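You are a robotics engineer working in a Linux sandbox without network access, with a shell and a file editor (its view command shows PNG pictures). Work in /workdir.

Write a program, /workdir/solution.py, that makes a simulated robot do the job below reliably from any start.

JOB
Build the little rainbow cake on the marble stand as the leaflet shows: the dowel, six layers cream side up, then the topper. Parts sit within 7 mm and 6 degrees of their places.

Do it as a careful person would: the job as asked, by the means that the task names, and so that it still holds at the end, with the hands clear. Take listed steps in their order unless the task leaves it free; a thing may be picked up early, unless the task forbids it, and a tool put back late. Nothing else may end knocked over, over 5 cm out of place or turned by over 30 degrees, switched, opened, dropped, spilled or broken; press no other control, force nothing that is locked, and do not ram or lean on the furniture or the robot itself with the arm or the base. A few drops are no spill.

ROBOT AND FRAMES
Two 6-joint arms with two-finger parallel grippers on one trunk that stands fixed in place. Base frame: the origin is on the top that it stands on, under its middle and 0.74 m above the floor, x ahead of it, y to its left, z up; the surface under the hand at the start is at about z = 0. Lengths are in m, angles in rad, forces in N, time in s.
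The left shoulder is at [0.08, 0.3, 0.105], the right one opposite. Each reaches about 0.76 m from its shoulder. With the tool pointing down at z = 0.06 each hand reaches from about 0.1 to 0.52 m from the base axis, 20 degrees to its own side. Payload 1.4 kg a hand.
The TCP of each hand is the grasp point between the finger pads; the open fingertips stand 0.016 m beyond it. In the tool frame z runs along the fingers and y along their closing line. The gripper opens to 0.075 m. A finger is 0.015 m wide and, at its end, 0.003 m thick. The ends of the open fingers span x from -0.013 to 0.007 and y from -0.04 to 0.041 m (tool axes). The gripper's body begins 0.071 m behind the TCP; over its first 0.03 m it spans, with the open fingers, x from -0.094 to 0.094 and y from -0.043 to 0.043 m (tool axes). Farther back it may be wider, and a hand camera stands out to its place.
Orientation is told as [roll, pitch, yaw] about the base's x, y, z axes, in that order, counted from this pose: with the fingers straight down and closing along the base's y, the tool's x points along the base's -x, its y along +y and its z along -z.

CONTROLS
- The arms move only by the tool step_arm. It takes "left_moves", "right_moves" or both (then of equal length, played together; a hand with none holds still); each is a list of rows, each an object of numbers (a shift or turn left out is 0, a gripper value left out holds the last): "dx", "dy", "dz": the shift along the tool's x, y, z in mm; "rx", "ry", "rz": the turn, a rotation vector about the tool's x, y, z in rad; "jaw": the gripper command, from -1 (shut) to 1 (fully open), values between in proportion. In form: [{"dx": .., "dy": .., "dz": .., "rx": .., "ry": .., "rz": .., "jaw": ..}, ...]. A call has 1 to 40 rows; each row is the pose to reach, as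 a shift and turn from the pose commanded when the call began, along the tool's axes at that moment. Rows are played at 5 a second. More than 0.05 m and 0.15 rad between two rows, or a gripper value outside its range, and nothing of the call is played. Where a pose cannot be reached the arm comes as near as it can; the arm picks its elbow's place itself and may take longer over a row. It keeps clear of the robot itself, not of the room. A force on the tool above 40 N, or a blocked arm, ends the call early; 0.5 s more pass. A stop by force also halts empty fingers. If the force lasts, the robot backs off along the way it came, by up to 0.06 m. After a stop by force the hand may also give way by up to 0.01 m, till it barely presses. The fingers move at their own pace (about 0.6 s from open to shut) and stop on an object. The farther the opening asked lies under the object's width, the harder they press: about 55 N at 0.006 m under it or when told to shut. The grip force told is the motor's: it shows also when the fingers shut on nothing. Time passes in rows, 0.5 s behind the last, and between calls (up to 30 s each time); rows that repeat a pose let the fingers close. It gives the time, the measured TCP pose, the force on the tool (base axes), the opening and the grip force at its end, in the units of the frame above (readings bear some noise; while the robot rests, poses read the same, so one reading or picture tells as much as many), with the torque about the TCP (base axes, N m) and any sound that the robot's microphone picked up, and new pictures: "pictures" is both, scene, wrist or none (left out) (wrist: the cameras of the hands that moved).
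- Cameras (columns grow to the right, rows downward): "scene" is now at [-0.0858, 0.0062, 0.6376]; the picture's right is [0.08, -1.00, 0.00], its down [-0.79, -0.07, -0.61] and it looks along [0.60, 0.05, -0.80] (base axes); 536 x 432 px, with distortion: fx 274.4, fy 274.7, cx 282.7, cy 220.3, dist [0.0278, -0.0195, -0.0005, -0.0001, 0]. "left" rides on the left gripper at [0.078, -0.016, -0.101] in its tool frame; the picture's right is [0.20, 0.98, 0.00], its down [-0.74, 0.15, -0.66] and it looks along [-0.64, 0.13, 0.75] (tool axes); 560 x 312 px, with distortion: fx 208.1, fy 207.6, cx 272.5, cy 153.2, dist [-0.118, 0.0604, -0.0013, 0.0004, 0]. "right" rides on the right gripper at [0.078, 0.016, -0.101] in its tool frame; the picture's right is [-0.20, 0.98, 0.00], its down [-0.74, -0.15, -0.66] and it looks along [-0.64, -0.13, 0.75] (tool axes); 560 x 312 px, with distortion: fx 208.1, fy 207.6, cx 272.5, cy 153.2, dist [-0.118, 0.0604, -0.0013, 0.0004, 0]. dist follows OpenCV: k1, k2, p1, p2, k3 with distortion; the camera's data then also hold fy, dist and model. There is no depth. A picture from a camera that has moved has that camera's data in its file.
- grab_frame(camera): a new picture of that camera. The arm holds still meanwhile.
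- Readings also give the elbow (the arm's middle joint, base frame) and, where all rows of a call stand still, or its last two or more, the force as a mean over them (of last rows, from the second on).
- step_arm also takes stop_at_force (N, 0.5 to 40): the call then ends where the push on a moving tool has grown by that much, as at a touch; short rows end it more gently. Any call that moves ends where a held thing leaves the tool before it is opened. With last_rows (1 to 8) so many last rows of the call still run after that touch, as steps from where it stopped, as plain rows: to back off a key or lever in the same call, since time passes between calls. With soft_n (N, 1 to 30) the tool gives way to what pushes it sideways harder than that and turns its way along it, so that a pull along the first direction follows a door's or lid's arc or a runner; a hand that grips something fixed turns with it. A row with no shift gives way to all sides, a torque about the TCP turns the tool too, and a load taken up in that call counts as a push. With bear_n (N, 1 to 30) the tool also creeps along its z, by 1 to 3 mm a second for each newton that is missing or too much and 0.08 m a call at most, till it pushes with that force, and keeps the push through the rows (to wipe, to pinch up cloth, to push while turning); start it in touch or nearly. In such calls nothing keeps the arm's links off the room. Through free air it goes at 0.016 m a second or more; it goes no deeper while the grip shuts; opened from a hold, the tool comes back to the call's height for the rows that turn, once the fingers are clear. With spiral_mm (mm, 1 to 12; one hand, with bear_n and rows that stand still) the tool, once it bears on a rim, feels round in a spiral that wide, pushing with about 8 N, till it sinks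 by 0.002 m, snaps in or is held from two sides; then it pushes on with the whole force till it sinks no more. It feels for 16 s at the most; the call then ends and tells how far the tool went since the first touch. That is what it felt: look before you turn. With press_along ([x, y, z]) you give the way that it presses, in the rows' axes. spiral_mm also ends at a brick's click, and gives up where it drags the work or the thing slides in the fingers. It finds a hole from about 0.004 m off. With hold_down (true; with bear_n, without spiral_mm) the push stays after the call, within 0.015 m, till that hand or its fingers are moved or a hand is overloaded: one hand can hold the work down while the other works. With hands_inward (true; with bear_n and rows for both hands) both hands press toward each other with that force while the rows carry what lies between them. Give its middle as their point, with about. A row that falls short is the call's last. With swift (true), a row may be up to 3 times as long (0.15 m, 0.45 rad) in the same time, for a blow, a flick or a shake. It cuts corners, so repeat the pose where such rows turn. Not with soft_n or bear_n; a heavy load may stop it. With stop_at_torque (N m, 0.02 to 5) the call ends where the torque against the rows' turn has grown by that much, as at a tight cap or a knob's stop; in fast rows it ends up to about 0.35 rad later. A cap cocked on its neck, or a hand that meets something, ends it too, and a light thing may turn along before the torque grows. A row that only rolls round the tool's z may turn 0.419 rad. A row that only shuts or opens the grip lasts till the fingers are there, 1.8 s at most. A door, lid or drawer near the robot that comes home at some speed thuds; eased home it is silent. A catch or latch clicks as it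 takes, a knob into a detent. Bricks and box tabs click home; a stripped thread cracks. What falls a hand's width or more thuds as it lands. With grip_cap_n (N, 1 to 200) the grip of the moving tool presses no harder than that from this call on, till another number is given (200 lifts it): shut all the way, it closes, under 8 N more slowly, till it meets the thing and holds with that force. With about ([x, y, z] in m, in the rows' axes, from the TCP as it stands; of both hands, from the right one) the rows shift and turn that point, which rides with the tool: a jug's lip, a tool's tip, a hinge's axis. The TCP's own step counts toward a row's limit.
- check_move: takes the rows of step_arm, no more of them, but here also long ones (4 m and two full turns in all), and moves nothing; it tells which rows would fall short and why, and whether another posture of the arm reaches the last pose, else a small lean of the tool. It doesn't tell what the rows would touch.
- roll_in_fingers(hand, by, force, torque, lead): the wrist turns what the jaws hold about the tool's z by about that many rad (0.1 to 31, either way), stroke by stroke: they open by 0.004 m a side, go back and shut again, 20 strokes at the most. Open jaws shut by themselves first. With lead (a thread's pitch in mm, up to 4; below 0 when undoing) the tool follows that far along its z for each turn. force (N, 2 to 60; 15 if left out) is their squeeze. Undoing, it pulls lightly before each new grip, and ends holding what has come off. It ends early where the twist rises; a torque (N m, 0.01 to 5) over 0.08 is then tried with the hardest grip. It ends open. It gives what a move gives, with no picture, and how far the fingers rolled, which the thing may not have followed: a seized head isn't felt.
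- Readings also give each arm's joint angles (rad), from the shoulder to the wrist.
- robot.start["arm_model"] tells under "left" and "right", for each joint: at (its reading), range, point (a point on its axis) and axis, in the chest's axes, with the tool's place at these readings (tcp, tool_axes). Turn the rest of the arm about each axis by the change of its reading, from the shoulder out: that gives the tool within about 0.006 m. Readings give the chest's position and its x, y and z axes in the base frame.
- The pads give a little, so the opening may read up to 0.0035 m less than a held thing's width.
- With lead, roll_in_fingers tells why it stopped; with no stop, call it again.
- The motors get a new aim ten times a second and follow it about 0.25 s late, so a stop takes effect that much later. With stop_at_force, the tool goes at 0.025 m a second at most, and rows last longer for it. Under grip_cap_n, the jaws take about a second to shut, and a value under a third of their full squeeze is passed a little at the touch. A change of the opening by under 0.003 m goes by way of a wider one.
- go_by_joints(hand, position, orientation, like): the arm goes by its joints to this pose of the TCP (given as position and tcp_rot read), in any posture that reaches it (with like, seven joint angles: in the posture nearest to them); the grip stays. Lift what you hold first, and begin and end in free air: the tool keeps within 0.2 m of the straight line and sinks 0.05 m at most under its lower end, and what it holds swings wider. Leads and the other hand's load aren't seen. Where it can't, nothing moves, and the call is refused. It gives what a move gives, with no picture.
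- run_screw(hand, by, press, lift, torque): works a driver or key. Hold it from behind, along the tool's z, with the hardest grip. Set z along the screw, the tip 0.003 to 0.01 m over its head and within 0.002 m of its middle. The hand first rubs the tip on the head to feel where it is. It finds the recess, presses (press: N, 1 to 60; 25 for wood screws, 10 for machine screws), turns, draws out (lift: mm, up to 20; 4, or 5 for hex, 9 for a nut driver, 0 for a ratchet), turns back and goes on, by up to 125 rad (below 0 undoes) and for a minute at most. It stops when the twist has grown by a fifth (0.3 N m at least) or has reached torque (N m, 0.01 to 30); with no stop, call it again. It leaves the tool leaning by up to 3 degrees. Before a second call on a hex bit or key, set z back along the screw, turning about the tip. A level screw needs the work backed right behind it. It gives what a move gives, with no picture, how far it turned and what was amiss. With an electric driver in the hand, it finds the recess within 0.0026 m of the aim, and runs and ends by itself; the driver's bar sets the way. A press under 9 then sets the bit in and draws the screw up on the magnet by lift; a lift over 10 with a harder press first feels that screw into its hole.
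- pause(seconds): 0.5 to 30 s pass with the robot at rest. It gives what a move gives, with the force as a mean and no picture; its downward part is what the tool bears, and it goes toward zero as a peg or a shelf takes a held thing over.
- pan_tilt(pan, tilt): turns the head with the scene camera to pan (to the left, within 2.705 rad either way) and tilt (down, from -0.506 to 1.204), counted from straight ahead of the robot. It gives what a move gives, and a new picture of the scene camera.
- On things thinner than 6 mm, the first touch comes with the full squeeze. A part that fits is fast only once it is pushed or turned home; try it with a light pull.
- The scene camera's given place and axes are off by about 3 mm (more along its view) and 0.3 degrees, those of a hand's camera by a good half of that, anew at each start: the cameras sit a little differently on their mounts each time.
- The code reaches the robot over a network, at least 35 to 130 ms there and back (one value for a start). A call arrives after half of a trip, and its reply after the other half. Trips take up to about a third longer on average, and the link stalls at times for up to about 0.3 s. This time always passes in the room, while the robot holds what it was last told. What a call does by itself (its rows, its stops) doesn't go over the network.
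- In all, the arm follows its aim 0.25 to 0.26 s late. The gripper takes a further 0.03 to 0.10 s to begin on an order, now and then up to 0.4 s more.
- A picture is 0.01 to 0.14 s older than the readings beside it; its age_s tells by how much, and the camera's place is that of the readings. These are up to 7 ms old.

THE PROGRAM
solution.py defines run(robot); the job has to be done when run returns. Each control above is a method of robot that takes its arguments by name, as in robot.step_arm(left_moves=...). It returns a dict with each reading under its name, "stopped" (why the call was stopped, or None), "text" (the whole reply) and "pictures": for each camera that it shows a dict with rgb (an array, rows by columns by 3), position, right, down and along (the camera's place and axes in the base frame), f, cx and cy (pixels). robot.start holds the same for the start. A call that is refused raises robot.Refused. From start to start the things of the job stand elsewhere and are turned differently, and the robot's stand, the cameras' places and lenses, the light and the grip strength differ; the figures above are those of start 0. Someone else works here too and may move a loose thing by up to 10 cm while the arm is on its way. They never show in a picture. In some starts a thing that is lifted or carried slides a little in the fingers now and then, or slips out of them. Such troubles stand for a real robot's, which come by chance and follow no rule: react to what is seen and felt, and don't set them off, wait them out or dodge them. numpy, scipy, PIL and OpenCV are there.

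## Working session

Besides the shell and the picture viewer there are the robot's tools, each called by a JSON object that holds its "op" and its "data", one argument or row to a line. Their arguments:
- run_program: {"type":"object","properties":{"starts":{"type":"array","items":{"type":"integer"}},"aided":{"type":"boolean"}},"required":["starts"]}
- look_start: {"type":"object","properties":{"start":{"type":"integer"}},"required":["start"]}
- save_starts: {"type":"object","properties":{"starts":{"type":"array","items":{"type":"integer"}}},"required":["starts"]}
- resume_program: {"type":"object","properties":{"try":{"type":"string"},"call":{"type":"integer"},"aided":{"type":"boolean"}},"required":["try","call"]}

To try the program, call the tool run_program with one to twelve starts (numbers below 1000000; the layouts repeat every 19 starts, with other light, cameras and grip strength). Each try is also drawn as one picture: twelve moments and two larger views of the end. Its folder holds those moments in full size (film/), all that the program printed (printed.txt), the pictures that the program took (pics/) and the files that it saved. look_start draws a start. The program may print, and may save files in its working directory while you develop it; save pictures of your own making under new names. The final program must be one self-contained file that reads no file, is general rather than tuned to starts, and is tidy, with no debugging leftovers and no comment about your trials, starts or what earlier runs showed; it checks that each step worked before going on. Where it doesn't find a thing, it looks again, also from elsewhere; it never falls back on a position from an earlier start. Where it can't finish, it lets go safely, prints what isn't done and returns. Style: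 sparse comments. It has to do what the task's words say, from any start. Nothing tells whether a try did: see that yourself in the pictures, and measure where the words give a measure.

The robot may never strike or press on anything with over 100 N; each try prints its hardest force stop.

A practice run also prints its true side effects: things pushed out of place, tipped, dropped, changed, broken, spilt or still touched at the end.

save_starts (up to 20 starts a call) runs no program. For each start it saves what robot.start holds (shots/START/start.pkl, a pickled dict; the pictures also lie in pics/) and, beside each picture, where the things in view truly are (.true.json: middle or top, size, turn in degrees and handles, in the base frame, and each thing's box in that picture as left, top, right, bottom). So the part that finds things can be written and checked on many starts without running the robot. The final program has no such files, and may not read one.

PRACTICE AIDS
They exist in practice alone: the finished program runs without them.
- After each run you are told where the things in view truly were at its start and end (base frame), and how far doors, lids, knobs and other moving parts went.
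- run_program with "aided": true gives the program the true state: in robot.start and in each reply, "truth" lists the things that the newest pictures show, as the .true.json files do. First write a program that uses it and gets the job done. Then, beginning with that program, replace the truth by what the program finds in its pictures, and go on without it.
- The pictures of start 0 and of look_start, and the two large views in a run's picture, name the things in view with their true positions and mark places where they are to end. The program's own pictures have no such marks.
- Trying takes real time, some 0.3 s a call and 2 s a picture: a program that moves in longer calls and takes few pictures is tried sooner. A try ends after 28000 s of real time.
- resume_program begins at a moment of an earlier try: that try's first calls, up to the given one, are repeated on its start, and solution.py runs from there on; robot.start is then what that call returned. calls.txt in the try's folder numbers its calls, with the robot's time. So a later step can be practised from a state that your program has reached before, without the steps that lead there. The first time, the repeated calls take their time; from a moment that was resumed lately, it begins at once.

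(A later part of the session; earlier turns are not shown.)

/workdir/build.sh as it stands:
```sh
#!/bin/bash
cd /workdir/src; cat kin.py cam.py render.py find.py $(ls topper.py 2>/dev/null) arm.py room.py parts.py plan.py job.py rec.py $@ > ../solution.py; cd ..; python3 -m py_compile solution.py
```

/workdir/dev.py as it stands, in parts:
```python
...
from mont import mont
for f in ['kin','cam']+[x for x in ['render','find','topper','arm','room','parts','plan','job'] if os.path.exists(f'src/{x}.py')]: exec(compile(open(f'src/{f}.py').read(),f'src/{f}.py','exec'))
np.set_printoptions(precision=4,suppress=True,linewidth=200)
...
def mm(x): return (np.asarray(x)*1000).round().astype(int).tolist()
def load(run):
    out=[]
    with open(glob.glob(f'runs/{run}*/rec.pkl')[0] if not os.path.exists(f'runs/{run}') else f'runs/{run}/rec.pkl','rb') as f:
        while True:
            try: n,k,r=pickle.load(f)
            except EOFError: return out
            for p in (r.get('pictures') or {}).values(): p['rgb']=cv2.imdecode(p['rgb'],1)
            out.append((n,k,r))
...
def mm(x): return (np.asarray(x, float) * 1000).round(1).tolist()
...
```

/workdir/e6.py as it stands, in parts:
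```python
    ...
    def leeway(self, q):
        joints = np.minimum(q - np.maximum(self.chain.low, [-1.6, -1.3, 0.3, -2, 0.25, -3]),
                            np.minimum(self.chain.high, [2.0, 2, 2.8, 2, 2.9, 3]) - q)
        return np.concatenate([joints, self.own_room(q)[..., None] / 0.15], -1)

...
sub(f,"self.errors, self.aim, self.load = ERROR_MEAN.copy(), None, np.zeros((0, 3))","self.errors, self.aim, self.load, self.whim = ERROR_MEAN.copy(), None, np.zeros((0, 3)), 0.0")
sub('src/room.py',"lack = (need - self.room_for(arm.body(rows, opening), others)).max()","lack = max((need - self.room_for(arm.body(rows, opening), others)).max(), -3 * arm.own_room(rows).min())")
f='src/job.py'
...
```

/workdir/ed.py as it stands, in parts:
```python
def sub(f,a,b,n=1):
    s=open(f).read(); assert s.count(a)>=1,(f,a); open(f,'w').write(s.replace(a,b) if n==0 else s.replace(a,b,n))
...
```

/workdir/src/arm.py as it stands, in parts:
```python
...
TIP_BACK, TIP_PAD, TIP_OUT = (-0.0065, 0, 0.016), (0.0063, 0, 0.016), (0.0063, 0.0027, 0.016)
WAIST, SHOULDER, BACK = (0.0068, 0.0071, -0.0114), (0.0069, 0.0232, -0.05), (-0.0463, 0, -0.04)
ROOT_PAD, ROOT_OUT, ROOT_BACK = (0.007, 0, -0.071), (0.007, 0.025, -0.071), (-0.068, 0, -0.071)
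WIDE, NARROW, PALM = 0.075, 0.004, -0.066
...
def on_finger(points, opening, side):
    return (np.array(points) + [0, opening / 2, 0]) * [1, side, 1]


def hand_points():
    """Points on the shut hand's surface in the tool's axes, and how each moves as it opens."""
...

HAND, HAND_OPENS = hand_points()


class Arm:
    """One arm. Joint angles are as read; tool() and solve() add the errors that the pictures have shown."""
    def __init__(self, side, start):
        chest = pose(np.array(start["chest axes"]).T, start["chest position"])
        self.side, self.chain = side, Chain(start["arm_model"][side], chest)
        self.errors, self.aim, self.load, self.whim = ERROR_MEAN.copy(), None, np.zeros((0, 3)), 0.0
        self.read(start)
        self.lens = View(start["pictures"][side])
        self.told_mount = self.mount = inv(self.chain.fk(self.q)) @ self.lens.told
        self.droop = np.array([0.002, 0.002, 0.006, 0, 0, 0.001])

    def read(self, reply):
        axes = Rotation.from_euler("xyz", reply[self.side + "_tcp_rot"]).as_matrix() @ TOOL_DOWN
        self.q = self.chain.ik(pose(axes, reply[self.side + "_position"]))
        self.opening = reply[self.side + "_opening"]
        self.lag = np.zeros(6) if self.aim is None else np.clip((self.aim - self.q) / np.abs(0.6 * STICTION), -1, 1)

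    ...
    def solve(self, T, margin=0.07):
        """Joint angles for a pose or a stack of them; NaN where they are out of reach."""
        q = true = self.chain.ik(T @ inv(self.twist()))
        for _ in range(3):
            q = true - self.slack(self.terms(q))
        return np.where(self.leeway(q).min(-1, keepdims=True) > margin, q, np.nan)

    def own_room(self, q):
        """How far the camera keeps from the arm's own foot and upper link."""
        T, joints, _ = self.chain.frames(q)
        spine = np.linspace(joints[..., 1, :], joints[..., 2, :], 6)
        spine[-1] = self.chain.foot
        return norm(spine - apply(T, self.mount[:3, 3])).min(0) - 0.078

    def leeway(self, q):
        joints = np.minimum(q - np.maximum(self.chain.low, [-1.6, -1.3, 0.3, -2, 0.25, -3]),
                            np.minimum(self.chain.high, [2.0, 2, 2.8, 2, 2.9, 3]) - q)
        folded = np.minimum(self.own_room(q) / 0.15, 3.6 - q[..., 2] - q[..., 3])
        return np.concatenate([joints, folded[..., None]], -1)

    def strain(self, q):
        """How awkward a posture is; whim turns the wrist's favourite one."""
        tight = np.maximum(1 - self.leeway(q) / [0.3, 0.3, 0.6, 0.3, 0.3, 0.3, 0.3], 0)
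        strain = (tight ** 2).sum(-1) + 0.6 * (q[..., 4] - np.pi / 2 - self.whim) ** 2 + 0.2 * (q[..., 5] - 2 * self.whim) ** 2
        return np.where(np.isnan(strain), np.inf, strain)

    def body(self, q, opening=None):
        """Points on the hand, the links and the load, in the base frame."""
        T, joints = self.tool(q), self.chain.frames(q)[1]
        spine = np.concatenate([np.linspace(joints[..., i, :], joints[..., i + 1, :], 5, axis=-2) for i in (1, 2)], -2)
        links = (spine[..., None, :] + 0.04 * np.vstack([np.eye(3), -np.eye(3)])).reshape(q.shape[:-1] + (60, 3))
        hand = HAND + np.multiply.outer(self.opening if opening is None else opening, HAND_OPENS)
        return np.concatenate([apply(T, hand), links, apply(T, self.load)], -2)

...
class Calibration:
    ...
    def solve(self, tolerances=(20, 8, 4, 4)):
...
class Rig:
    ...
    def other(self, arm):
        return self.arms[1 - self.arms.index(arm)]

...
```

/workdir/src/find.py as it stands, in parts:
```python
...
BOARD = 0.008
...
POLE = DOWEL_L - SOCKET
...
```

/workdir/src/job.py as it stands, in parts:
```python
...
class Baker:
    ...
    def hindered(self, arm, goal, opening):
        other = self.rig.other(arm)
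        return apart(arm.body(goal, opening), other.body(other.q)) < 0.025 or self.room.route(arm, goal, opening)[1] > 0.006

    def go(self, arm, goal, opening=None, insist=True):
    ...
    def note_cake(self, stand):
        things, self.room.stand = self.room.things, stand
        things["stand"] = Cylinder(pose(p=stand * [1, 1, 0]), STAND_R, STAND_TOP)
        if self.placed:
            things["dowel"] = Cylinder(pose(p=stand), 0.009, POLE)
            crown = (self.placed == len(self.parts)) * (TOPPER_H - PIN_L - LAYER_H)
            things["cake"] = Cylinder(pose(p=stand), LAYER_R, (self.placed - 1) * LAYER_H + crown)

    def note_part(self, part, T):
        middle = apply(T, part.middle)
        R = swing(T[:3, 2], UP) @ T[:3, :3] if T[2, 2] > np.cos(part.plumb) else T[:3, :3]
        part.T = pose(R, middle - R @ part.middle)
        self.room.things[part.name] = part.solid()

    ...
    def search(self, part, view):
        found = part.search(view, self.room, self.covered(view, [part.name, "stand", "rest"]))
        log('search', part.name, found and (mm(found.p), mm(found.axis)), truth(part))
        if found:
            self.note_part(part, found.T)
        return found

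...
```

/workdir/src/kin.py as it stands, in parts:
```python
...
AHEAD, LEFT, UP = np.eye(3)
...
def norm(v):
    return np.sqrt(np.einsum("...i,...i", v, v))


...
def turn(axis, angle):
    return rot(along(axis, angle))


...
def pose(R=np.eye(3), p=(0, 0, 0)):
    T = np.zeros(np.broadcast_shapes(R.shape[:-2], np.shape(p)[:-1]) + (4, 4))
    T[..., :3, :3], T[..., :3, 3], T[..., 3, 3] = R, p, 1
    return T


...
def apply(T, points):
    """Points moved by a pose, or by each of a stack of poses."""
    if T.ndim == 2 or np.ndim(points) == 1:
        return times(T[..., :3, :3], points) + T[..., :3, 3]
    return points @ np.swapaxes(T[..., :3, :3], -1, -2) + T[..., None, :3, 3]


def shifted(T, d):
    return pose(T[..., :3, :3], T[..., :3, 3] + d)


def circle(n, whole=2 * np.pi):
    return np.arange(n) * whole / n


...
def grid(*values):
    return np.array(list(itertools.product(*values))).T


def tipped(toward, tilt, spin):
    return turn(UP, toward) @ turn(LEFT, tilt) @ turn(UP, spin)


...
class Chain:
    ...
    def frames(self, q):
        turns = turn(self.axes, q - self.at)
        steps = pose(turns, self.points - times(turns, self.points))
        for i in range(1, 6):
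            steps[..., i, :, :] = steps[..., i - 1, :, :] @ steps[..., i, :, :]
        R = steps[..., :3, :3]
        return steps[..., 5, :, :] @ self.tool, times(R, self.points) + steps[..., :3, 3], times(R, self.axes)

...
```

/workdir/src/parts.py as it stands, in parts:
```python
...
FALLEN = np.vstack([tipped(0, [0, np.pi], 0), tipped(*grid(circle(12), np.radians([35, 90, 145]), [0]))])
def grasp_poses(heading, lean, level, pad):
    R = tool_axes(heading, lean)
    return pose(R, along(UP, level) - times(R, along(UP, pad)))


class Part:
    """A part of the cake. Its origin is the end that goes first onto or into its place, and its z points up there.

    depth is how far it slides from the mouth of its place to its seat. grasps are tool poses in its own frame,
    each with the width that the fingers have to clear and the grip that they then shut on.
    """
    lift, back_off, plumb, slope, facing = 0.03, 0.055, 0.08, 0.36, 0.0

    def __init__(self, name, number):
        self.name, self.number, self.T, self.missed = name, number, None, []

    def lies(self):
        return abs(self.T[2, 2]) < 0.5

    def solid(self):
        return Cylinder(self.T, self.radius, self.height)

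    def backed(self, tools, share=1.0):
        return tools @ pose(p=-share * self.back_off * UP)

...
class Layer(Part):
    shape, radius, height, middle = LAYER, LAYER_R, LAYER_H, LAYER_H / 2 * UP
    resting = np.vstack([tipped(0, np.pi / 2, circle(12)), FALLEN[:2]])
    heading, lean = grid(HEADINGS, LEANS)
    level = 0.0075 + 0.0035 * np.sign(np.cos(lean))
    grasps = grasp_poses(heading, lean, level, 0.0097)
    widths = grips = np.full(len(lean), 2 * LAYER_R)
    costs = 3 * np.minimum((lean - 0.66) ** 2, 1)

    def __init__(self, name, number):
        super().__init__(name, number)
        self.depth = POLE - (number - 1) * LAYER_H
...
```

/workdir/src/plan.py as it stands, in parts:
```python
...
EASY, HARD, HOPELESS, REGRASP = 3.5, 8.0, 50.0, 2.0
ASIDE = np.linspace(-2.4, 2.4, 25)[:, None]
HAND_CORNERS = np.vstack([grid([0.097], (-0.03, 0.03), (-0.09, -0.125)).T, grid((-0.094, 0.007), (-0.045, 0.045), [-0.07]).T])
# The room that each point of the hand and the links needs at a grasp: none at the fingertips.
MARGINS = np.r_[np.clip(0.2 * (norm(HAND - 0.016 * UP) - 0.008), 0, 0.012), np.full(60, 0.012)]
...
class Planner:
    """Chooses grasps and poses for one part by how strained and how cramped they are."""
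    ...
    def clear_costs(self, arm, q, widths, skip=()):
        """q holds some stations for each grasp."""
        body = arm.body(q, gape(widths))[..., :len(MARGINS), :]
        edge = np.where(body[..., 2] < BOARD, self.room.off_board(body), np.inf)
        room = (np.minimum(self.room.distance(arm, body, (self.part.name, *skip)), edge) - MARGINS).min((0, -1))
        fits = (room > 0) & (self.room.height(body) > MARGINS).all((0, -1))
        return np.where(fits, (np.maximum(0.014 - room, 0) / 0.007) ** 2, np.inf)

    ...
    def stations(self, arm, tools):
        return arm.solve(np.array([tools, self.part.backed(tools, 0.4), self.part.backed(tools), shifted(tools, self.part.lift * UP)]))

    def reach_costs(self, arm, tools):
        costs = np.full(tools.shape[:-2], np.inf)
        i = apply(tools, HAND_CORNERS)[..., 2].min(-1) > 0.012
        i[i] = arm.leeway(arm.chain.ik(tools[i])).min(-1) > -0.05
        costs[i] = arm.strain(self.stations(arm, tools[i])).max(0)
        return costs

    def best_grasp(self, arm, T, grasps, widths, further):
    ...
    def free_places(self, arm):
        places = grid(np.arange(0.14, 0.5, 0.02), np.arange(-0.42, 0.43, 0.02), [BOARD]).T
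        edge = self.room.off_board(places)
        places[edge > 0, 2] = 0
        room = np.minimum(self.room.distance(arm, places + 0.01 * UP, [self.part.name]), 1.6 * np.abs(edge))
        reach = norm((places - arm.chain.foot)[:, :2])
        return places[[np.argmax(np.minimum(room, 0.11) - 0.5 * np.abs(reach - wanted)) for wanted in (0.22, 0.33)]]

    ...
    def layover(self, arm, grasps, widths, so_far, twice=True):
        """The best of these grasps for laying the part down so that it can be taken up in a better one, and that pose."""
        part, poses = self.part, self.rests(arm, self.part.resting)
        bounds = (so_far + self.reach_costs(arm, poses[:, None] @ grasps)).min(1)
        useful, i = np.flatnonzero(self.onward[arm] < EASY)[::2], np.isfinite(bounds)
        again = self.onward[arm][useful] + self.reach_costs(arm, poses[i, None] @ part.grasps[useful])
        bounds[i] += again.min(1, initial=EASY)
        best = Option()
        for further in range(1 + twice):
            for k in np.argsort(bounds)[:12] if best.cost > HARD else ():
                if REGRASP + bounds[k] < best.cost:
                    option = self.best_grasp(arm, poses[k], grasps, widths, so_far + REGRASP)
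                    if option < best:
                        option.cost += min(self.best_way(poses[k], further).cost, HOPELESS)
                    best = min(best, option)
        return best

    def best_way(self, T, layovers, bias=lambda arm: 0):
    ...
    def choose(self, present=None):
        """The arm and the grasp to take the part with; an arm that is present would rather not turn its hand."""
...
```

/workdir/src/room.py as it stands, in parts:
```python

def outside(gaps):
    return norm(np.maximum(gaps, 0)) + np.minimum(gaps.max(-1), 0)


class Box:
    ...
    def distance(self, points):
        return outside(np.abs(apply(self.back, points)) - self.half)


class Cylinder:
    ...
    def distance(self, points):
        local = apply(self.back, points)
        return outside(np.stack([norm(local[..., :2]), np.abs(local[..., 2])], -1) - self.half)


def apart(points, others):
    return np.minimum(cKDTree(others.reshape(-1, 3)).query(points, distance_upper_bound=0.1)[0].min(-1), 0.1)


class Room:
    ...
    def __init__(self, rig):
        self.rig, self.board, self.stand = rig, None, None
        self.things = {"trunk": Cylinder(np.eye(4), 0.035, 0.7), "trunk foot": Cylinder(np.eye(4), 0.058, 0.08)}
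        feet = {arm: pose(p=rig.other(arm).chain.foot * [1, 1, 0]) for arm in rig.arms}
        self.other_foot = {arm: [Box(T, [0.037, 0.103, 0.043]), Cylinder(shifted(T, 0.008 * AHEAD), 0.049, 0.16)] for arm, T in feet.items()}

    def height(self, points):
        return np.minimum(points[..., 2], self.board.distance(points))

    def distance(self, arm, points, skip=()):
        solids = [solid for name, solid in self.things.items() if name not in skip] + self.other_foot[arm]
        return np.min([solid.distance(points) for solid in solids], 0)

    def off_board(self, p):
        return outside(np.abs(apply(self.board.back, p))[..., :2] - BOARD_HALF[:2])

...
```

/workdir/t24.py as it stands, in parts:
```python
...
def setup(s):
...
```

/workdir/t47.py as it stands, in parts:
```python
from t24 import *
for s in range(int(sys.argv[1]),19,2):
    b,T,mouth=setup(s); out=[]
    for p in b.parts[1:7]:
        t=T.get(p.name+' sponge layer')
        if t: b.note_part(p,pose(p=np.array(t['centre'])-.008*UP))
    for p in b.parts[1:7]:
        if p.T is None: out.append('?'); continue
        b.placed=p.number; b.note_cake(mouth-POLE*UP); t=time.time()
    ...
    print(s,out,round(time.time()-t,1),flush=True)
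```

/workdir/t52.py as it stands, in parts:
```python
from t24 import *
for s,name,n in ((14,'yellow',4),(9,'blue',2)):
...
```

```bash
cd /workdir && cat ed.py && python3 - <<'E'
from ed import *
s=open('src/room.py').read()
i=s.index('def outside'); j=s.index('def apart')
solids=s[i:j]
s=s[:i]+s[j:]
open('src/room.py','w').write(s)
open('src/solid.py','w').write('\n\n'+solids.rstrip('\n')+'\n')
E
sed -i 's/cam.py render.py/solid.py cam.py render.py/' build.sh; sed -i "s/\['kin','cam'\]/['kin','solid','cam']/" dev.py
python3 - <<'E'
from ed import *
sub('room','''        feet = {arm: pose(p=rig.other(arm).chain.foot * [1, 1, 0]) for arm in rig.arms}
        self.other_foot = {arm: [Box(T, [0.037, 0.103, 0.043]), Cylinder(shifted(T, 0.008 * AHEAD), 0.049, 0.16)] for arm, T in feet.items()}
''','')
sub('room','self.other_foot[arm]','self.rig.other(arm).base')
sub('arm','''        self.read(start)
        self.lens''','''        foot = pose(p=self.chain.foot * [1, 1, 0])
        self.base = [Box(foot, [0.041, 0.107, 0.052]), Cylinder(shifted(foot, 0.008 * AHEAD), 0.053, 0.15)]
        self.read(start)
        self.lens''')
sub('arm','''        """How far the camera keeps from the arm's own foot and upper link."""
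        T, joints, _ = self.chain.frames(q)
        spine = np.linspace(joints[..., 1, :], joints[..., 2, :], 6)
        spine[-1] = self.chain.foot
        return norm(spine - apply(T, self.mount[:3, 3])).min(0) - 0.078
''','''        """How far the hand keeps from the arm's own base and upper link."""
        T, joints, _ = self.chain.frames(q)
        link = norm(np.linspace(joints[..., 1, :], joints[..., 2, :], 6) - apply(T, self.mount[:3, 3])).min(0) - 0.064
        return np.min([link, *(solid.distance(apply(T, HAND_OUTLINE)).min(-1) for solid in self.base)], 0)
''')
sub('arm','''        folded = np.minimum(self.own_room(q) / 0.15, 3.6 - q[..., 2] - q[..., 3])
        return np.concatenate([joints, folded[..., None]], -1)''','''        return np.concatenate([joints, self.own_room(q)[..., None] / 0.15], -1)''')
sub('arm','''HAND, HAND_OPENS = hand_points()
''','''HAND, HAND_OPENS = hand_points()
HAND_CORNERS = np.vstack([grid([0.097], (-0.03, 0.03), (-0.09, -0.125)).T, grid((-0.094, 0.007), (-0.045, 0.045), [-0.07]).T])
HAND_OUTLINE = np.vstack([HAND_CORNERS, (0.097, 0, -0.09), *(on_finger([TIP_OUT, SHOULDER, BACK], WIDE, side) for side in (1, -1))])
''')
sub('plan','''HAND_CORNERS = np.vstack([grid([0.097], (-0.03, 0.03), (-0.09, -0.125)).T, grid((-0.094, 0.007), (-0.045, 0.045), [-0.07]).T])
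''','')
E
cat > t58.py <<'E'
from t24 import *
import re
out,out2=pickle.load(open('runs/027_start33/self.pkl','rb')); b,T,mouth=setup(14); arm=b.arms[1]
D=[o for o in out if 'every' in o[2] or ('meet' in o[2] and re.search(r'6 \(row',o[2]))]
q=np.array([o[1] for o in D]); bad=np.array(['meet' in o[2] for o in D]); d=arm.own_room(q)
for lo in np.arange(-.012,.03,.003): i=(d>=lo)&(d<lo+.003); print(mm(lo),bad[i].sum(),i.sum(),end=' | ')
print()
p=b.parts[1]; b.placed=1; b.note_cake(mouth-POLE*UP); b.room.things.pop('brown')
for y in (-.07,-.11,-.15,-.19,-.23,-.27,-.31,-.36,-.41):
    o=[]
    for x in (.11,.13,.15,.18,.21):
        b.note_part(p,pose(p=[x,y,0])); t=time.time(); c=Planner(b.room,p,mouth).choose(); o.append(f"{c.arm and c.arm.side[0]}{c.cost:.1f}")
    print(y,o,round(time.time()-t,1))
E
python3 t58.py
```

```text
def sub(f,a,b,n=1):
    s=open(f).read(); assert s.count(a)>=1,(f,a); open(f,'w').write(s.replace(a,b) if n==0 else s.replace(a,b,n))
def cut(f,start,end=None,new=''):
    s=open(f).read(); i=s.index(start); j=s.index(end,i+1) if end else len(s)
    open(f,'w').write(s[:i]+new+s[j:]); return s[i:j]
-12.0 7 8 | -9.0 4 10 | -6.0 3 13 | -3.0 8 23 | -0.0 2 15 | 3.0 5 9 | 6.0 4 10 | 9.0 2 18 | 12.0 4 20 | 15.0 6 19 | 18.0 3 10 | 21.0 2 16 | 24.0 4 17 | 27.0 4 12 | 
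-0.07 ['r1.9', 'r1.9', 'r2.1', 'Noneinf', 'Noneinf'] 0.8
-0.11 ['r1.3', 'r1.2', 'r1.1', 'r3.8', 'Noneinf'] 0.8
-0.15 ['l1.5', 'r1.8', 'l1.6', 'r2.9', 'r1.7'] 0.4
-0.19 ['r4.2', 'r3.5', 'l2.2', 'l1.4', 'r1.4'] 0.4
-0.23 ['Noneinf', 'Noneinf', 'Noneinf', 'l1.7', 'l1.6'] 0.4
-0.27 ['Noneinf', 'Noneinf', 'Noneinf', 'r3.6', 'l1.7'] 0.3
-0.31 ['Noneinf', 'Noneinf', 'Noneinf', 'r8.4', 'l2.0'] 0.3
-0.36 ['Noneinf', 'Noneinf', 'Noneinf', 'r3.4', 'r2.1'] 0.3
-0.41 ['r4.2', 'r3.9', 'r3.6', 'r1.9', 'r1.4'] 0.3Traceback (most recent call last):
  File "<stdin>", line 2, in <module>
  File "/workdir/ed.py", line 2, in sub
    s=open(f).read(); assert s.count(a)>=1,(f,a); open(f,'w').write(s.replace(a,b) if n==0 else s.replace(a,b,n))
      ~~~~^^^
FileNotFoundError: [Errno 2] No such file or directory: 'room'
```

```bash
cd /workdir && cat > ed.py <<'E'
def _p(f): return f if '.' in f else f'src/{f}.py'
def sub(f,a,b,n=1):
    f=_p(f); s=open(f).read(); assert s.count(a)>=1,(f,a); open(f,'w').write(s.replace(a,b) if n==0 else s.replace(a,b,n))
def cut(f,start,end=None,new=''):
    f=_p(f); s=open(f).read(); i=s.index(start); j=s.index(end,i+1) if end else len(s)
    open(f,'w').write(s[:i]+new+s[j:]); return s[i:j]
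E
python3 - <<'E'
from ed import *
sub('room','''        feet = {arm: pose(p=rig.other(arm).chain.foot * [1, 1, 0]) for arm in rig.arms}
        self.other_foot = {arm: [Box(T, [0.037, 0.103, 0.043]), Cylinder(shifted(T, 0.008 * AHEAD), 0.049, 0.16)] for arm, T in feet.items()}
''','')
sub('room','self.other_foot[arm]','self.rig.other(arm).base')
sub('arm','''        self.read(start)
        self.lens''','''        foot = pose(p=self.chain.foot * [1, 1, 0])
        self.base = [Box(foot, [0.041, 0.107, 0.052]), Cylinder(shifted(foot, 0.008 * AHEAD), 0.053, 0.15)]
        self.read(start)
        self.lens''')
sub('arm','''        """How far the camera keeps from the arm's own foot and upper link."""
        T, joints, _ = self.chain.frames(q)
        spine = np.linspace(joints[..., 1, :], joints[..., 2, :], 6)
        spine[-1] = self.chain.foot
        return norm(spine - apply(T, self.mount[:3, 3])).min(0) - 0.078
''','''        """How far the hand keeps from the arm's own base and upper link."""
        T, joints, _ = self.chain.frames(q)
        link = norm(np.linspace(joints[..., 1, :], joints[..., 2, :], 6) - apply(T, self.mount[:3, 3])).min(0) - 0.064
        return np.min([link, *(solid.distance(apply(T, HAND_OUTLINE)).min(-1) for solid in self.base)], 0)
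''')
sub('arm','''        folded = np.minimum(self.own_room(q) / 0.15, 3.6 - q[..., 2] - q[..., 3])
        return np.concatenate([joints, folded[..., None]], -1)''','''        return np.concatenate([joints, self.own_room(q)[..., None] / 0.15], -1)''')
sub('arm','''HAND, HAND_OPENS = hand_points()
''','''HAND, HAND_OPENS = hand_points()
HAND_CORNERS = np.vstack([grid([0.097], (-0.03, 0.03), (-0.09, -0.125)).T, grid((-0.094, 0.007), (-0.045, 0.045), [-0.07]).T])
HAND_OUTLINE = np.vstack([HAND_CORNERS, (0.097, 0, -0.09), *(on_finger([TIP_OUT, SHOULDER, BACK], WIDE, side) for side in (1, -1))])
''')
sub('plan','''HAND_CORNERS = np.vstack([grid([0.097], (-0.03, 0.03), (-0.09, -0.125)).T, grid((-0.094, 0.007), (-0.045, 0.045), [-0.07]).T])
''','')
E
python3 t58.py
```

```text
-12.0 19 22 | -9.0 19 23 | -6.0 19 25 | -3.0 15 24 | -0.0 12 20 | 3.0 5 15 | 6.0 11 26 | 9.0 4 20 | 12.0 5 17 | 15.0 0 19 | 18.0 1 21 | 21.0 1 22 | 24.0 0 27 | 27.0 0 19 | 
-0.07 ['r1.9', 'r2.4', 'r2.1', 'Noneinf', 'Noneinf'] 0.9
-0.11 ['l1.5', 'r1.6', 'r1.4', 'r5.0', 'Noneinf'] 0.9
-0.15 ['l1.5', 'r2.0', 'l1.6', 'r1.8', 'r1.4'] 0.5
-0.19 ['r3.6', 'r2.6', 'r2.1', 'r1.6', 'r1.3'] 0.5
-0.23 ['Noneinf', 'Noneinf', 'r3.7', 'r2.1', 'r1.5'] 0.4
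-0.27 ['Noneinf', 'Noneinf', 'Noneinf', 'r3.4', 'r1.8'] 0.4
-0.31 ['Noneinf', 'Noneinf', 'Noneinf', 'r3.2', 'r1.8'] 0.4
-0.36 ['Noneinf', 'Noneinf', 'Noneinf', 'r2.3', 'r1.6'] 0.4
-0.41 ['r3.7', 'r2.6', 'r2.1', 'r1.6', 'r1.3'] 0.4
```

```bash
cd /workdir && cat > t59.py <<'E'
from t24 import *
import re
out,out2=pickle.load(open('runs/027_start33/self.pkl','rb')); b,T,mouth=setup(14); arm=b.arms[1]
D=[o for o in out if 'every' in o[2] or ('meet' in o[2] and re.search(r'6 \(row',o[2]))]
q=np.array([o[1] for o in D]); bad=np.array(['meet' in o[2] for o in D])
Tt,joints,_=arm.chain.frames(q); link=norm(np.linspace(joints[..., 1, :], joints[..., 2, :], 6) - apply(Tt, arm.mount[:3, 3])).min(0)
Tt=shifted(Tt,-arm.chain.foot*[1,1,0]); res=[]
for nm,F in dict(a=[TIP_OUT,SHOULDER,BACK],b=[TIP_OUT,ROOT_OUT,(-.075,.022,-.071)],c=[TIP_OUT,TIP_BACK,SHOULDER,ROOT_OUT],d=[TIP_OUT,TIP_BACK,ROOT_OUT,ROOT_BACK],e=[TIP_OUT,ROOT_OUT]).items():
  P=apply(Tt,np.vstack([HAND_CORNERS,(0.097,0,-.09),*(on_finger(F,WIDE,s) for s in (1,-1))]))
  for hx,hy,hz in grid((.036,.044,.05),(.1,.11,.12),(.04,.05,.06,.07)).T:
    db=Box(np.eye(4),np.array([hx,hy,hz])).distance(P).min(-1)
    for r,h,ox,lk in grid((.05,.056,.062,.068),(.1,.15),(0,.008),(.064,.07)).T:
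      d=np.min([db,Cylinder(pose(p=ox*AHEAD),r,h).distance(P).min(-1),link-lk],0); res.append((round(np.logaddexp(0,np.clip(np.where(bad,1,-1)*d/.003,-9,4)).sum()),int(((d<0)!=bad).sum()),int(((d>0.0105)&bad).sum()),nm,mm([hx,hy,hz,r,h,ox,lk])))
for r in sorted(res)[:12]: print(r)
E
python3 t59.py
```

```text
(129, 57, 2, 'a', [50.0, 110.0, 70.0, 62.0, 100.0, 8.0, 64.0])
(129, 60, 4, 'a', [50.0, 110.0, 70.0, 56.0, 100.0, 8.0, 64.0])
(130, 55, 4, 'c', [44.0, 110.0, 70.0, 62.0, 100.0, 8.0, 64.0])
(130, 58, 3, 'c', [50.0, 110.0, 70.0, 56.0, 100.0, 8.0, 64.0])
(131, 56, 3, 'a', [50.0, 110.0, 60.0, 62.0, 100.0, 8.0, 64.0])
(131, 57, 2, 'c', [50.0, 110.0, 70.0, 62.0, 100.0, 8.0, 64.0])
(131, 59, 4, 'c', [44.0, 110.0, 70.0, 68.0, 100.0, 0.0, 64.0])
(131, 61, 2, 'a', [50.0, 110.0, 70.0, 68.0, 100.0, 0.0, 64.0])
(132, 57, 7, 'c', [44.0, 110.0, 70.0, 56.0, 100.0, 8.0, 64.0])
(133, 54, 6, 'a', [44.0, 110.0, 70.0, 62.0, 100.0, 8.0, 64.0])
(133, 57, 5, 'c', [44.0, 110.0, 60.0, 62.0, 100.0, 8.0, 64.0])
(133, 61, 2, 'c', [50.0, 110.0, 70.0, 68.0, 100.0, 0.0, 64.0])
```

```bash
cd /workdir && python3 - <<'E'
from ed import *
sub('arm','[0.041, 0.107, 0.052]), Cylinder(shifted(foot, 0.008 * AHEAD), 0.053, 0.15)','[0.047, 0.11, 0.06]), Cylinder(shifted(foot, 0.008 * AHEAD), 0.058, 0.15)')
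E
python3 t58.py; cat > t60.py <<'E'
from t24 import *
for s,name,n in ((14,'yellow',4),(9,'blue',2)):
    b,T,mouth=setup(s); p=b.parts[n]; t=T[name+' sponge layer']
    b.placed=n; b.note_cake(mouth-POLE*UP); R=turn(LEFT,-np.radians(t['tilt']))
    for d in ([0,0,0],[-.006,0,0],[0,-.006,0],[-.006,-.006,0]):
        c=np.array(t['centre'])+d; b.note_part(p,pose(R,c-R@p.middle)); P=Planner(b.room,p,mouth); o=P.choose()
        print(s,o.cost,o.arm and (o.arm.side,np.degrees(p.heading[o.index]).round(),np.degrees(p.lean[o.index]).round(),mm(o.arm.own_room(P.stations(o.arm,p.T@p.grasps[o.index]))),mm(o.T[:3,3])))
E
python3 t60.py
```

```text
-12.0 18 24 | -9.0 20 23 | -6.0 15 21 | -3.0 9 23 | -0.0 10 26 | 3.0 4 19 | 6.0 5 22 | 9.0 1 14 | 12.0 1 21 | 15.0 1 23 | 18.0 0 21 | 21.0 0 20 | 24.0 0 18 | 27.0 0 16 | 
-0.07 ['r1.9', 'r2.5', 'r2.1', 'Noneinf', 'Noneinf'] 0.9
-0.11 ['l1.5', 'r1.8', 'r1.6', 'r5.1', 'Noneinf'] 0.8
-0.15 ['l1.5', 'r2.3', 'l1.6', 'r2.0', 'r1.5'] 0.5
-0.19 ['Noneinf', 'r3.5', 'r2.3', 'r1.6', 'r1.3'] 0.4
-0.23 ['Noneinf', 'Noneinf', 'r5.2', 'r2.3', 'r1.6'] 0.4
-0.27 ['Noneinf', 'Noneinf', 'Noneinf', 'r3.5', 'r1.9'] 0.4
-0.31 ['Noneinf', 'Noneinf', 'Noneinf', 'r4.1', 'r1.9'] 0.4
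-0.36 ['Noneinf', 'Noneinf', 'Noneinf', 'r2.5', 'r1.7'] 0.4
-0.41 ['r5.1', 'r3.5', 'r2.4', 'r1.6', 'r1.3'] 0.4
14 8.45009039538142 ('right', np.float64(15.0), np.float64(-45.0), [19.7, 32.2, 40.2, 22.8], [260.0, -192.0, 35.8])
14 8.027768119879035 ('right', np.float64(15.0), np.float64(-45.0), [14.9, 28.9, 38.0, 16.8], [260.0, -192.0, 35.8])
14 inf None
14 10.076581086411071 ('right', np.float64(15.0), np.float64(-45.0), [11.9, 27.3, 34.6, 16.8], [260.0, -192.0, 35.8])
9 4.464514954916594 ('left', np.float64(210.0), np.float64(45.0), [264.2, 256.2, 241.5, 244.4], [157.5, -229.0, 5.3])
9 5.3558368017279765 ('right', np.float64(15.0), np.float64(-45.0), [19.7, 34.0, 41.6, 23.9], [266.9, -224.0, 36.0])
9 4.713910499650668 ('left', np.float64(210.0), np.float64(45.0), [259.3, 251.1, 235.5, 237.8], [157.5, -235.0, 5.3])
9 5.360895111893829 ('right', np.float64(15.0), np.float64(-45.0), [16.7, 30.7, 38.3, 23.1], [266.9, -224.0, 36.0])
```

```bash
cd /workdir && python3 - <<'E'
from ed import *
sub('arm','self.own_room(q)[..., None] / 0.15','self.own_room(q)[..., None] / 0.085')
sub('plan','''        room = (np.minimum(self.room.distance(arm, body, (self.part.name, *skip)), edge) - MARGINS).min((0, -1))
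        fits = (room > 0) & (self.room.height(body) > MARGINS).all((0, -1))
        return np.where(fits, (np.maximum(0.014 - room, 0) / 0.007) ** 2, np.inf)''','''        gaps = np.minimum(self.room.distance(arm, body, (self.part.name, *skip)), edge)
        fits = ((gaps > 0.6 * MARGINS) & (self.room.height(body) > MARGINS)).all((0, -1))
        return np.where(fits, ((0.014 + MARGINS - gaps).max((0, -1), initial=0) / 0.007) ** 2, np.inf)''')
sub('plan','''        bounds = (so_far + self.reach_costs(arm, poses[:, None] @ grasps)).min(1)
''','''        so_far = so_far + REGRASP + part.rolling * (np.abs(poses[:, 2:3, 2]) < 0.5)
        bounds = (so_far + self.reach_costs(arm, poses[:, None] @ grasps)).min(1)
''')
sub('plan','''                if REGRASP + bounds[k] < best.cost:
                    option = self.best_grasp(arm, poses[k], grasps, widths, so_far + REGRASP)''','''                if bounds[k] < best.cost:
                    option = self.best_grasp(arm, poses[k], grasps, widths, so_far[k])''')
sub('parts','lift, back_off, plumb, slope, facing = 0.03, 0.055, 0.08, 0.36, 0.0','lift, back_off, plumb, slope, facing, rolling = 0.03, 0.055, 0.08, 0.36, 0.0, 0.0')
sub('parts','''    resting = np.vstack([tipped(0, np.pi / 2, circle(12)), FALLEN[:2]])
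''','''    resting, rolling = np.vstack([tipped(0, np.pi / 2, circle(12)), FALLEN[:2]]), 4.0
''')
E
python3 t58.py | tail -9; python3 t60.py; python3 t52.py | head -5
```

```text
-0.07 ['r1.9', 'r2.4', 'r2.1', 'Noneinf', 'Noneinf'] 0.9
-0.11 ['l1.5', 'r1.5', 'r1.3', 'r4.8', 'Noneinf'] 0.9
-0.15 ['l1.5', 'r2.0', 'r1.6', 'r1.8', 'r1.2'] 0.5
-0.19 ['r3.6', 'r2.7', 'r2.0', 'r1.5', 'r1.3'] 0.4
-0.23 ['Noneinf', 'Noneinf', 'r4.1', 'r2.1', 'r1.4'] 0.4
-0.27 ['Noneinf', 'Noneinf', 'Noneinf', 'r3.2', 'r1.6'] 0.4
-0.31 ['Noneinf', 'Noneinf', 'Noneinf', 'r3.1', 'r1.7'] 0.4
-0.36 ['Noneinf', 'Noneinf', 'Noneinf', 'r2.2', 'r1.5'] 0.4
-0.41 ['r3.7', 'r2.7', 'r2.1', 'r1.5', 'r1.3'] 0.4
14 7.4567060038518855 ('left', np.float64(210.0), np.float64(45.0), [263.8, 255.8, 241.1, 244.0], [150.4, -231.0, 5.1])
14 8.563762749278414 ('right', np.float64(15.0), np.float64(-45.0), [14.9, 28.9, 38.0, 16.8], [144.4, -231.0, 5.1])
14 7.381747508877632 ('left', np.float64(210.0), np.float64(51.0), [273.1, 265.2, 250.7, 254.0], [150.4, -237.0, 5.1])
14 8.329689855698783 ('left', np.float64(210.0), np.float64(51.0), [275.1, 267.6, 253.7, 256.6], [144.4, -237.0, 5.1])
9 3.740173587426562 ('right', np.float64(330.0), np.float64(-27.0), [7.3, 9.1, 18.8, 7.3], [320.0, -220.0, 8.0])
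9 5.908143435601144 ('right', np.float64(30.0), np.float64(-39.0), [13.0, 24.0, 33.7, 15.4], [260.0, -220.0, 8.0])
9 4.713910499650666 ('left', np.float64(210.0), np.float64(45.0), [259.3, 251.1, 235.5, 237.8], [157.5, -235.0, 5.3])
9 4.636005168423178 ('right', np.float64(30.0), np.float64(-39.0), [9.9, 24.0, 30.3, 15.4], [260.0, -220.0, 8.0])Traceback (most recent call last):
  File "/workdir/t52.py", line 9, in <module>
    B=body[:,k]; g=[(x.distance(B)-MARGINS).min() for x in b.room.other_foot[arm]]; o=min(((x.distance(B)-MARGINS).min(),nm) for nm,x in b.room.things.items() if nm!=name)
                                                           ^^^^^^^^^^^^^^^^^
AttributeError: 'Room' object has no attribute 'other_foot'
```

```bash
cd /workdir && python3 - <<'E'
from ed import *
sub('arm','strain = (tight ** 2).sum(-1) +','strain = tight ** 2 @ [1, 1, 1, 1, 1, 1, 3] +')
E
cat > t61.py <<'E'
from t24 import *
s,name,n=14,'yellow',4
b,T,mouth=setup(s); p=b.parts[n]; t=T[name+' sponge layer']; arm=b.arms[1]
print({k:v['centre'] for k,v in T.items() if v['centre'][1]<0.05})
b.placed=n; b.note_cake(mouth-POLE*UP); R=turn(LEFT,-np.radians(t['tilt'])); c=np.array(t['centre']); b.note_part(p,pose(R,c-R@p.middle)); P=Planner(b.room,p,mouth)
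tools=p.T@p.grasps; c=P.reach_costs(arm,tools); i=np.flatnonzero(np.isfinite(c)); cc=P.clear_costs(arm,P.stations(arm,tools[i]),p.widths[i])
print([(round(np.degrees(p.heading[j])),round(np.degrees(p.lean[j])),round(float(c[j]),1),round(float(x),1)) for j,x in zip(i,cc) if x+c[j]<5])
print(P.free_places(arm))
i=i[cc+c[i]<4]
for y in (-.12,-.16,-.2,-.24,-.4,-.44):
  o=[]
  for x in (.16,.19,.22,.26,.3,.34):
    z=BOARD*(b.room.off_board(np.array([x,y,0.]))<0)
    best=min(P.best_grasp(arm,pose(R,[x,y,z]),p.grasps[i],p.widths[i],np.zeros(len(i))) for R in turn(UP,circle(12)))
    o.append(f'{best.cost:.1f}+{P.best_way(pose(p=[x,y,z]),0).cost:.1f}')
  print(y,o)
E
python3 t61.py
```

```text
{'marble cake stand': [0.246, -0.05, 0.025], 'cake dowel': [0.441, -0.201, 0.074], 'blue sponge layer': [0.455, -0.357, 0.016], 'green sponge layer': [0.436, 0.039, 0.016], 'yellow sponge layer': [0.149, -0.231, 0.013], 'orange sponge layer': [0.555, -0.04, 0.008], 'rainbow topper': [0.549, -0.213, 0.02], 'pink sponge layer': [0.342, -0.302, 0.016], 'dowel rest': [0.441, -0.231, 0.023], 'brown sponge layer': [0.247, -0.303, 0.016], 'grey backdrop board': [0.329, -0.032, 0.004]}
[(15, -45, 0.6, 2.1)]
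[[ 0.26  -0.2    0.008]
 [ 0.34  -0.18   0.008]]
-0.12 ['inf+4.4', 'inf+6.1', 'inf+inf', 'inf+inf', 'inf+2.4', 'inf+0.8']
-0.16 ['inf+3.9', 'inf+0.7', 'inf+0.6', 'inf+0.5', 'inf+0.5', 'inf+0.2']
-0.2 ['inf+4.4', 'inf+0.4', 'inf+0.2', 'inf+0.4', 'inf+0.3', 'inf+0.2']
-0.24 ['inf+inf', 'inf+1.4', 'inf+0.3', 'inf+0.6', 'inf+0.6', 'inf+0.5']
-0.4 ['inf+1.7', 'inf+0.9', 'inf+0.7', 'inf+0.5', 'inf+0.3', 'inf+0.2']
-0.44 ['inf+1.0', 'inf+0.8', 'inf+0.6', 'inf+0.4', 'inf+0.3', 'inf+0.3']
```

```bash
cd /workdir && cat > t62.py <<'E'
from t24 import *
s,name,n=14,'yellow',4
b,T,mouth=setup(s); p=b.parts[n]; t=T[name+' sponge layer']; arm=b.arms[1]
b.placed=n; b.note_cake(mouth-POLE*UP); R=turn(LEFT,-np.radians(t['tilt'])); c=np.array(t['centre']); b.note_part(p,pose(R,c-R@p.middle)); P=Planner(b.room,p,mouth)
for hd in (345,0,15,30,45):
  for ln in (-39,-33,-27):
    tool=p.T@grasp_poses(np.radians(hd),np.radians(ln),.011,.0097)
    st=np.array([tool, p.backed(tool, 0.4), p.backed(tool), shifted(tool, p.lift * UP)]); q=arm.solve(st,-9); B=arm.body(q,WIDE)
    o=min(((x.distance(B)-MARGINS).min(),nm) for nm,x in b.room.things.items() if nm!=name)
    Tt,j,_=arm.chain.frames(q); d=arm.base[1].distance(apply(Tt,HAND_OUTLINE))
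    print(hd,ln,mm(arm.own_room(q)),np.unravel_index(d.argmin(),d.shape)[1],mm(d.min()),arm.leeway(q)[:,:6].min().round(2),o[1],mm(o[0]))
E
python3 t62.py
```

```text
345 -39 [-1.1, 18.4, 32.5, 11.9] 0 -1.1 0.17 brown 1.3
345 -33 [-5.6, 14.6, 28.3, 12.1] 0 -5.6 0.2 brown 11.4
345 -27 [-6.4, 9.5, 24.0, 12.4] 0 -6.4 0.23 brown 20.0
0 -39 [0.7, 21.4, 38.8, 19.4] 0 0.7 0.14 brown 2.0
0 -33 [-4.4, 15.9, 37.2, 19.7] 0 -4.4 0.18 brown 8.5
0 -27 [-10.3, 10.7, 35.2, 19.7] 0 -10.3 0.21 brown 15.5
15 -39 [5.9, 26.3, 35.9, 23.0] 0 5.9 0.12 brown 8.5
15 -33 [-2.9, 17.4, 32.4, 21.3] 0 -2.9 0.16 brown 13.7
15 -27 [-8.7, 12.2, 29.9, 16.3] 0 -8.7 0.2 brown 19.5
30 -39 [13.0, 23.1, 31.9, 14.3] 0 13.0 0.11 stand -5.2
30 -33 [-1.1, 18.0, 27.0, 13.9] 0 -1.1 0.15 stand -3.2
30 -27 [-6.8, 10.0, 22.9, 6.9] 0 -6.8 0.19 stand 6.9
45 -39 [7.5, 14.2, 24.8, 7.5] 8 18.6 0.1 stand -11.2
45 -33 [2.1, 12.0, 20.7, 7.0] 8 4.6 0.14 stand -8.9
45 -27 [-8.2, 2.5, 16.1, -1.3] 8 -8.2 0.19 stand 0.9
```

```bash
cd /workdir && python3 - <<'E'
from ed import *
sub('arm','''        self.base = [Box(foot, [0.047, 0.11, 0.06]), Cylinder(shifted(foot, 0.008 * AHEAD), 0.058, 0.15)]
''','''        self.base = [Box(foot, [0.047, 0.11, 0.06]), Cylinder(shifted(foot, 0.008 * AHEAD), 0.058, 0.11)]
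        self.shoulder = Cylinder(shifted(foot, 0.008 * AHEAD), 0.053, 0.16)
''')
sub('room','''        solids = [solid for name, solid in self.things.items() if name not in skip] + self.rig.other(arm).base
''','''        other = self.rig.other(arm)
        solids = [solid for name, solid in self.things.items() if name not in skip] + [*other.base, other.shoulder]
''')
E
python3 t58.py; python3 t60.py; python3 t61.py | tail -9
```

```text
-12.0 17 18 | -9.0 25 29 | -6.0 18 23 | -3.0 14 27 | -0.0 12 27 | 3.0 4 17 | 6.0 5 22 | 9.0 1 15 | 12.0 1 25 | 15.0 1 27 | 18.0 0 19 | 21.0 0 20 | 24.0 0 23 | 27.0 0 17 | 
-0.07 ['r1.9', 'r2.4', 'r2.1', 'Noneinf', 'Noneinf'] 0.9
-0.11 ['l1.5', 'r1.6', 'r1.5', 'r5.0', 'Noneinf'] 0.9
-0.15 ['l1.5', 'r2.2', 'l1.6', 'r2.2', 'r1.3'] 0.5
-0.19 ['r3.7', 'r3.3', 'r2.2', 'r1.5', 'r1.3'] 0.5
-0.23 ['Noneinf', 'Noneinf', 'r3.3', 'r2.3', 'r1.4'] 0.5
-0.27 ['Noneinf', 'Noneinf', 'r4.9', 'r3.2', 'r1.7'] 0.4
-0.31 ['Noneinf', 'Noneinf', 'Noneinf', 'r3.1', 'r1.7'] 0.4
-0.36 ['Noneinf', 'Noneinf', 'Noneinf', 'r2.5', 'r1.5'] 0.4
-0.41 ['r4.9', 'r3.5', 'r2.2', 'r1.5', 'r1.3'] 0.4
14 3.122496274353919 ('right', np.float64(0.0), np.float64(-21.0), [20.5, 24.0, 30.4, 20.5], [340.0, -180.0, 8.0])
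14 3.5510554937381857 ('right', np.float64(0.0), np.float64(-21.0), [15.0, 18.8, 24.7, 15.0], [340.0, -180.0, 8.0])
14 3.3110557843647634 ('right', np.float64(0.0), np.float64(-21.0), [17.5, 18.9, 28.6, 18.5], [340.0, -180.0, 8.0])
14 3.6031444109493282 ('right', np.float64(0.0), np.float64(-15.0), [12.9, 15.2, 17.9, 13.3], [260.0, -200.0, 8.0])
9 2.656911946702713 ('right', np.float64(0.0), np.float64(-21.0), [21.0, 26.3, 36.1, 26.6], [260.0, -220.0, 8.0])
9 3.024638211132708 ('right', np.float64(0.0), np.float64(-21.0), [21.0, 25.0, 31.3, 22.4], [320.0, -220.0, 8.0])
9 2.7694196685136263 ('right', np.float64(0.0), np.float64(-21.0), [18.9, 21.3, 31.6, 21.5], [260.0, -220.0, 8.0])
9 2.8952669803546183 ('right', np.float64(0.0), np.float64(-21.0), [17.5, 19.8, 29.4, 20.2], [260.0, -220.0, 8.0])
[(0, -39, 0.3, 3.0), (0, -33, 0.3, 0.6), (0, -27, 0.3, 0.0), (0, -21, 0.4, 0.0), (0, -15, 1.0, 0.0), (15, -45, 0.6, 2.1), (15, -39, 0.4, 0.6), (15, -33, 0.4, 0.0), (15, -27, 0.8, 0.0), (15, -21, 1.1, 0.0), (330, -33, 2.1, 0.2), (345, -39, 1.0, 3.3), (345, -33, 1.0, 0.1), (345, -27, 1.0, 0.0), (345, -21, 1.3, 0.0)]
[[ 0.26  -0.2    0.008]
 [ 0.34  -0.18   0.008]]
-0.12 ['1.8+4.4', 'inf+5.3', 'inf+inf', 'inf+inf', '0.9+2.4', '0.4+0.8']
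-0.16 ['4.4+3.9', '0.8+0.7', '0.8+0.6', '0.4+0.5', '0.2+0.5', '0.4+0.2']
-0.2 ['1.3+3.9', '0.1+0.4', '0.1+0.2', '0.1+0.4', '0.2+0.3', '0.4+0.2']
-0.24 ['1.4+8.4', '0.2+1.4', '0.2+0.3', '0.1+0.6', '0.2+0.6', '0.3+0.5']
-0.4 ['0.3+1.7', '0.1+0.9', '0.1+0.7', '0.1+0.5', '0.2+0.3', '0.2+0.2']
-0.44 ['0.1+1.0', '0.1+0.8', '0.1+0.6', '0.1+0.4', '0.2+0.3', '0.2+0.3']
```

```bash
cd /workdir && for r in runs/02[0-5]*; do echo -n "$(basename $r): "; awk '/choose topper/{c=$5" "$6" lean "$8; t=1} t&&/seat cost/{printf "%s | seat %s lay %s ;; ", c,$5,$7}' $r/log.txt; echo; done; python3 t47.py 0 > o0.txt & python3 t47.py 1 > o1.txt; wait; cat o0.txt o1.txt
```

```text
020_start21: right 2.46 lean -1.52 | seat inf lay 2.99 ;; right -0.16 lean 0.58 | seat 0.19 lay inf ;; 
020_start23: right 1.54 lean 0.47 | seat 0.38 lay inf ;; 
020_start30: right 5.87 lean 2.36 | seat inf lay 6.11 ;; right 3.97 lean 1.73 | seat inf lay 3.5 ;; right 0.03 lean 0.99 | seat 0.25 lay inf ;; right 0.03 lean 0.99 | seat 0.25 lay inf ;; 
020_start35: right 0.41 lean 1.1 | seat 0.57 lay inf ;; right 0.41 lean 1.1 | seat 0.76 lay inf ;; right 0.41 lean 1.1 | seat 0.86 lay 2.74 ;; right 0.25 lean 0.89 | seat 0.37 lay inf ;; 
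021_start20: 
021_start22: right 0.29 lean 0.47 | seat 0.59 lay inf ;; right 0.29 lean 0.47 | seat 0.59 lay inf ;; right 0.29 lean 0.47 | seat 0.59 lay 2.67 ;; right 0.12 lean 0.58 | seat 0.08 lay inf ;; 
021_start25: right 0.3 lean 1.1 | seat 0.55 lay inf ;; right 0.3 lean 1.1 | seat 0.86 lay inf ;; right 0.3 lean 1.1 | seat 0.84 lay 2.67 ;; right 0.04 lean 0.79 | seat 0.12 lay inf ;; 
021_start38: 
022_start38: 
023_start20: right -0.41 lean 0.89 | seat 0.2 lay inf ;; right -0.41 lean 0.89 | seat 0.2 lay inf ;; 
023_start22: right 0.61 lean 0.68 | seat 0.61 lay inf ;; 
023_start38: left 0.85 lean 0.99 | seat 0.86 lay inf ;; 
023_start43: right 1.59 lean 0.58 | seat 0.46 lay inf ;; 
024_start38: 
025_start26: left 0.56 lean 0.79 | seat 0.34 lay inf ;; 
025_start27: left 0.43 lean 0.89 | seat 0.24 lay inf ;; 
025_start28: right 0.55 lean 1.1 | seat 0.71 lay inf ;; 
025_start29: right -0.07 lean 0.79 | seat 0.24 lay inf ;; 
025_start31: right 3.11 lean -0.47 | seat inf lay 3.3 ;; left 0.3 lean 0.89 | seat 0.57 lay inf ;; 
025_start32: right 0.11 lean 0.68 | seat 0.27 lay inf ;; 
025_start33: 
025_start34: right 0.85 lean 0.79 | seat 0.94 lay inf ;; 
025_start36: right 1.6 lean 0.58 | seat 0.29 lay inf ;; 
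025_start37: left 0.9 lean 0.79 | seat 0.45 lay inf ;; 
0 ['l1.1/0.47', 'r0.9/0.47', 'l0.0/0.68', 'r0.2/0.47', 'l0.7/0.37', 'l0.0/0.58'] 0.5
2 ['l1.2/0.47', 'r0.1/0.47', 'r0.4/0.58', 'r0.3/0.58', 'r0.1/0.58', 'l0.1/0.47'] 0.5
4 ['l0.6/0.58', 'r0.2/0.47', 'l0.3/0.47', 'l0.9/0.68', 'l0.7/0.47', 'l0.0/0.68'] 0.5
6 ['l0.6/0.58', 'r0.1/0.58', 'l0.2/0.47', 'r0.3/0.47', 'l0.0/0.68', 'l0.7/0.37'] 0.4
8 ['l0.6/0.58', 'r0.2/0.58', 'l0.0/0.58', 'r0.3/0.68', 'r0.7/0.68', 'l0.2/0.58'] 0.5
10 ['l1.4/0.47', 'r0.3/0.37', 'l0.0/0.68', 'l0.0/0.58', 'l0.3/0.47', 'l0.0/0.68'] 0.4
12 ['r1.0/0.58', 'r0.3/0.47', 'l0.0/0.58', 'l0.3/0.58', 'l0.3/0.47', 'r0.8/0.68'] 0.5
14 ['l0.6/0.58', 'r0.1/0.58', 'l0.0/0.68', 'r2.7/-0.16 LAY', 'r0.0/0.68', 'l0.6/0.47'] 0.5
16 ['r1.3/0.58', 'r0.3/0.47', 'l0.0/0.68', 'r0.7/0.37', 'r0.1/0.58', 'l0.0/0.68'] 0.4
18 ['l0.8/0.47', 'l0.3/0.68', 'l0.0/0.58', 'r0.2/0.47', 'l0.1/0.58', 'l0.0/0.68'] 0.5
1 ['l0.7/0.47', 'l0.2/0.58', 'l0.9/0.37', 'r0.1/0.58', 'l0.0/0.58', 'l0.6/0.37'] 0.5
3 ['l0.6/0.58', 'r0.0/0.58', 'l0.0/0.68', 'r0.2/0.58', 'l0.5/0.37', 'r1.1/0.68'] 0.5
5 ['l1.2/0.47', 'l0.2/0.47', 'l0.0/0.58', 'l0.4/0.58', 'r0.1/0.47', 'l0.1/0.58'] 0.5
7 ['l1.4/0.47', 'l0.1/0.58', 'l0.0/0.68', 'r0.4/0.47', 'l0.5/0.37', 'l0.1/0.58'] 0.5
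9 ['l1.2/0.47', 'r2.9/-0.16 LAY', 'l0.2/0.47', 'r0.2/0.47', 'l0.5/0.47', 'r0.1/0.58'] 0.5
11 ['l1.4/0.47', 'r0.1/0.58', 'l0.1/0.47', 'l0.0/0.58', 'l0.0/0.58', 'r0.5/0.58'] 0.5
13 ['r1.5/0.58', 'r0.3/0.37', 'l0.0/0.58', 'l1.3/0.68', 'l0.3/0.68', 'l0.3/0.47'] 0.5
15 ['l1.1/0.58', 'l0.5/0.58', 'l0.0/0.58', 'r0.1/0.58', 'l0.3/0.58', 'l0.1/0.58'] 0.5
17 ['l0.6/0.58', 'r0.6/0.47', 'l0.0/0.68', 'l0.5/0.68', 'l0.6/0.47', 'l0.1/0.58'] 0.5
```

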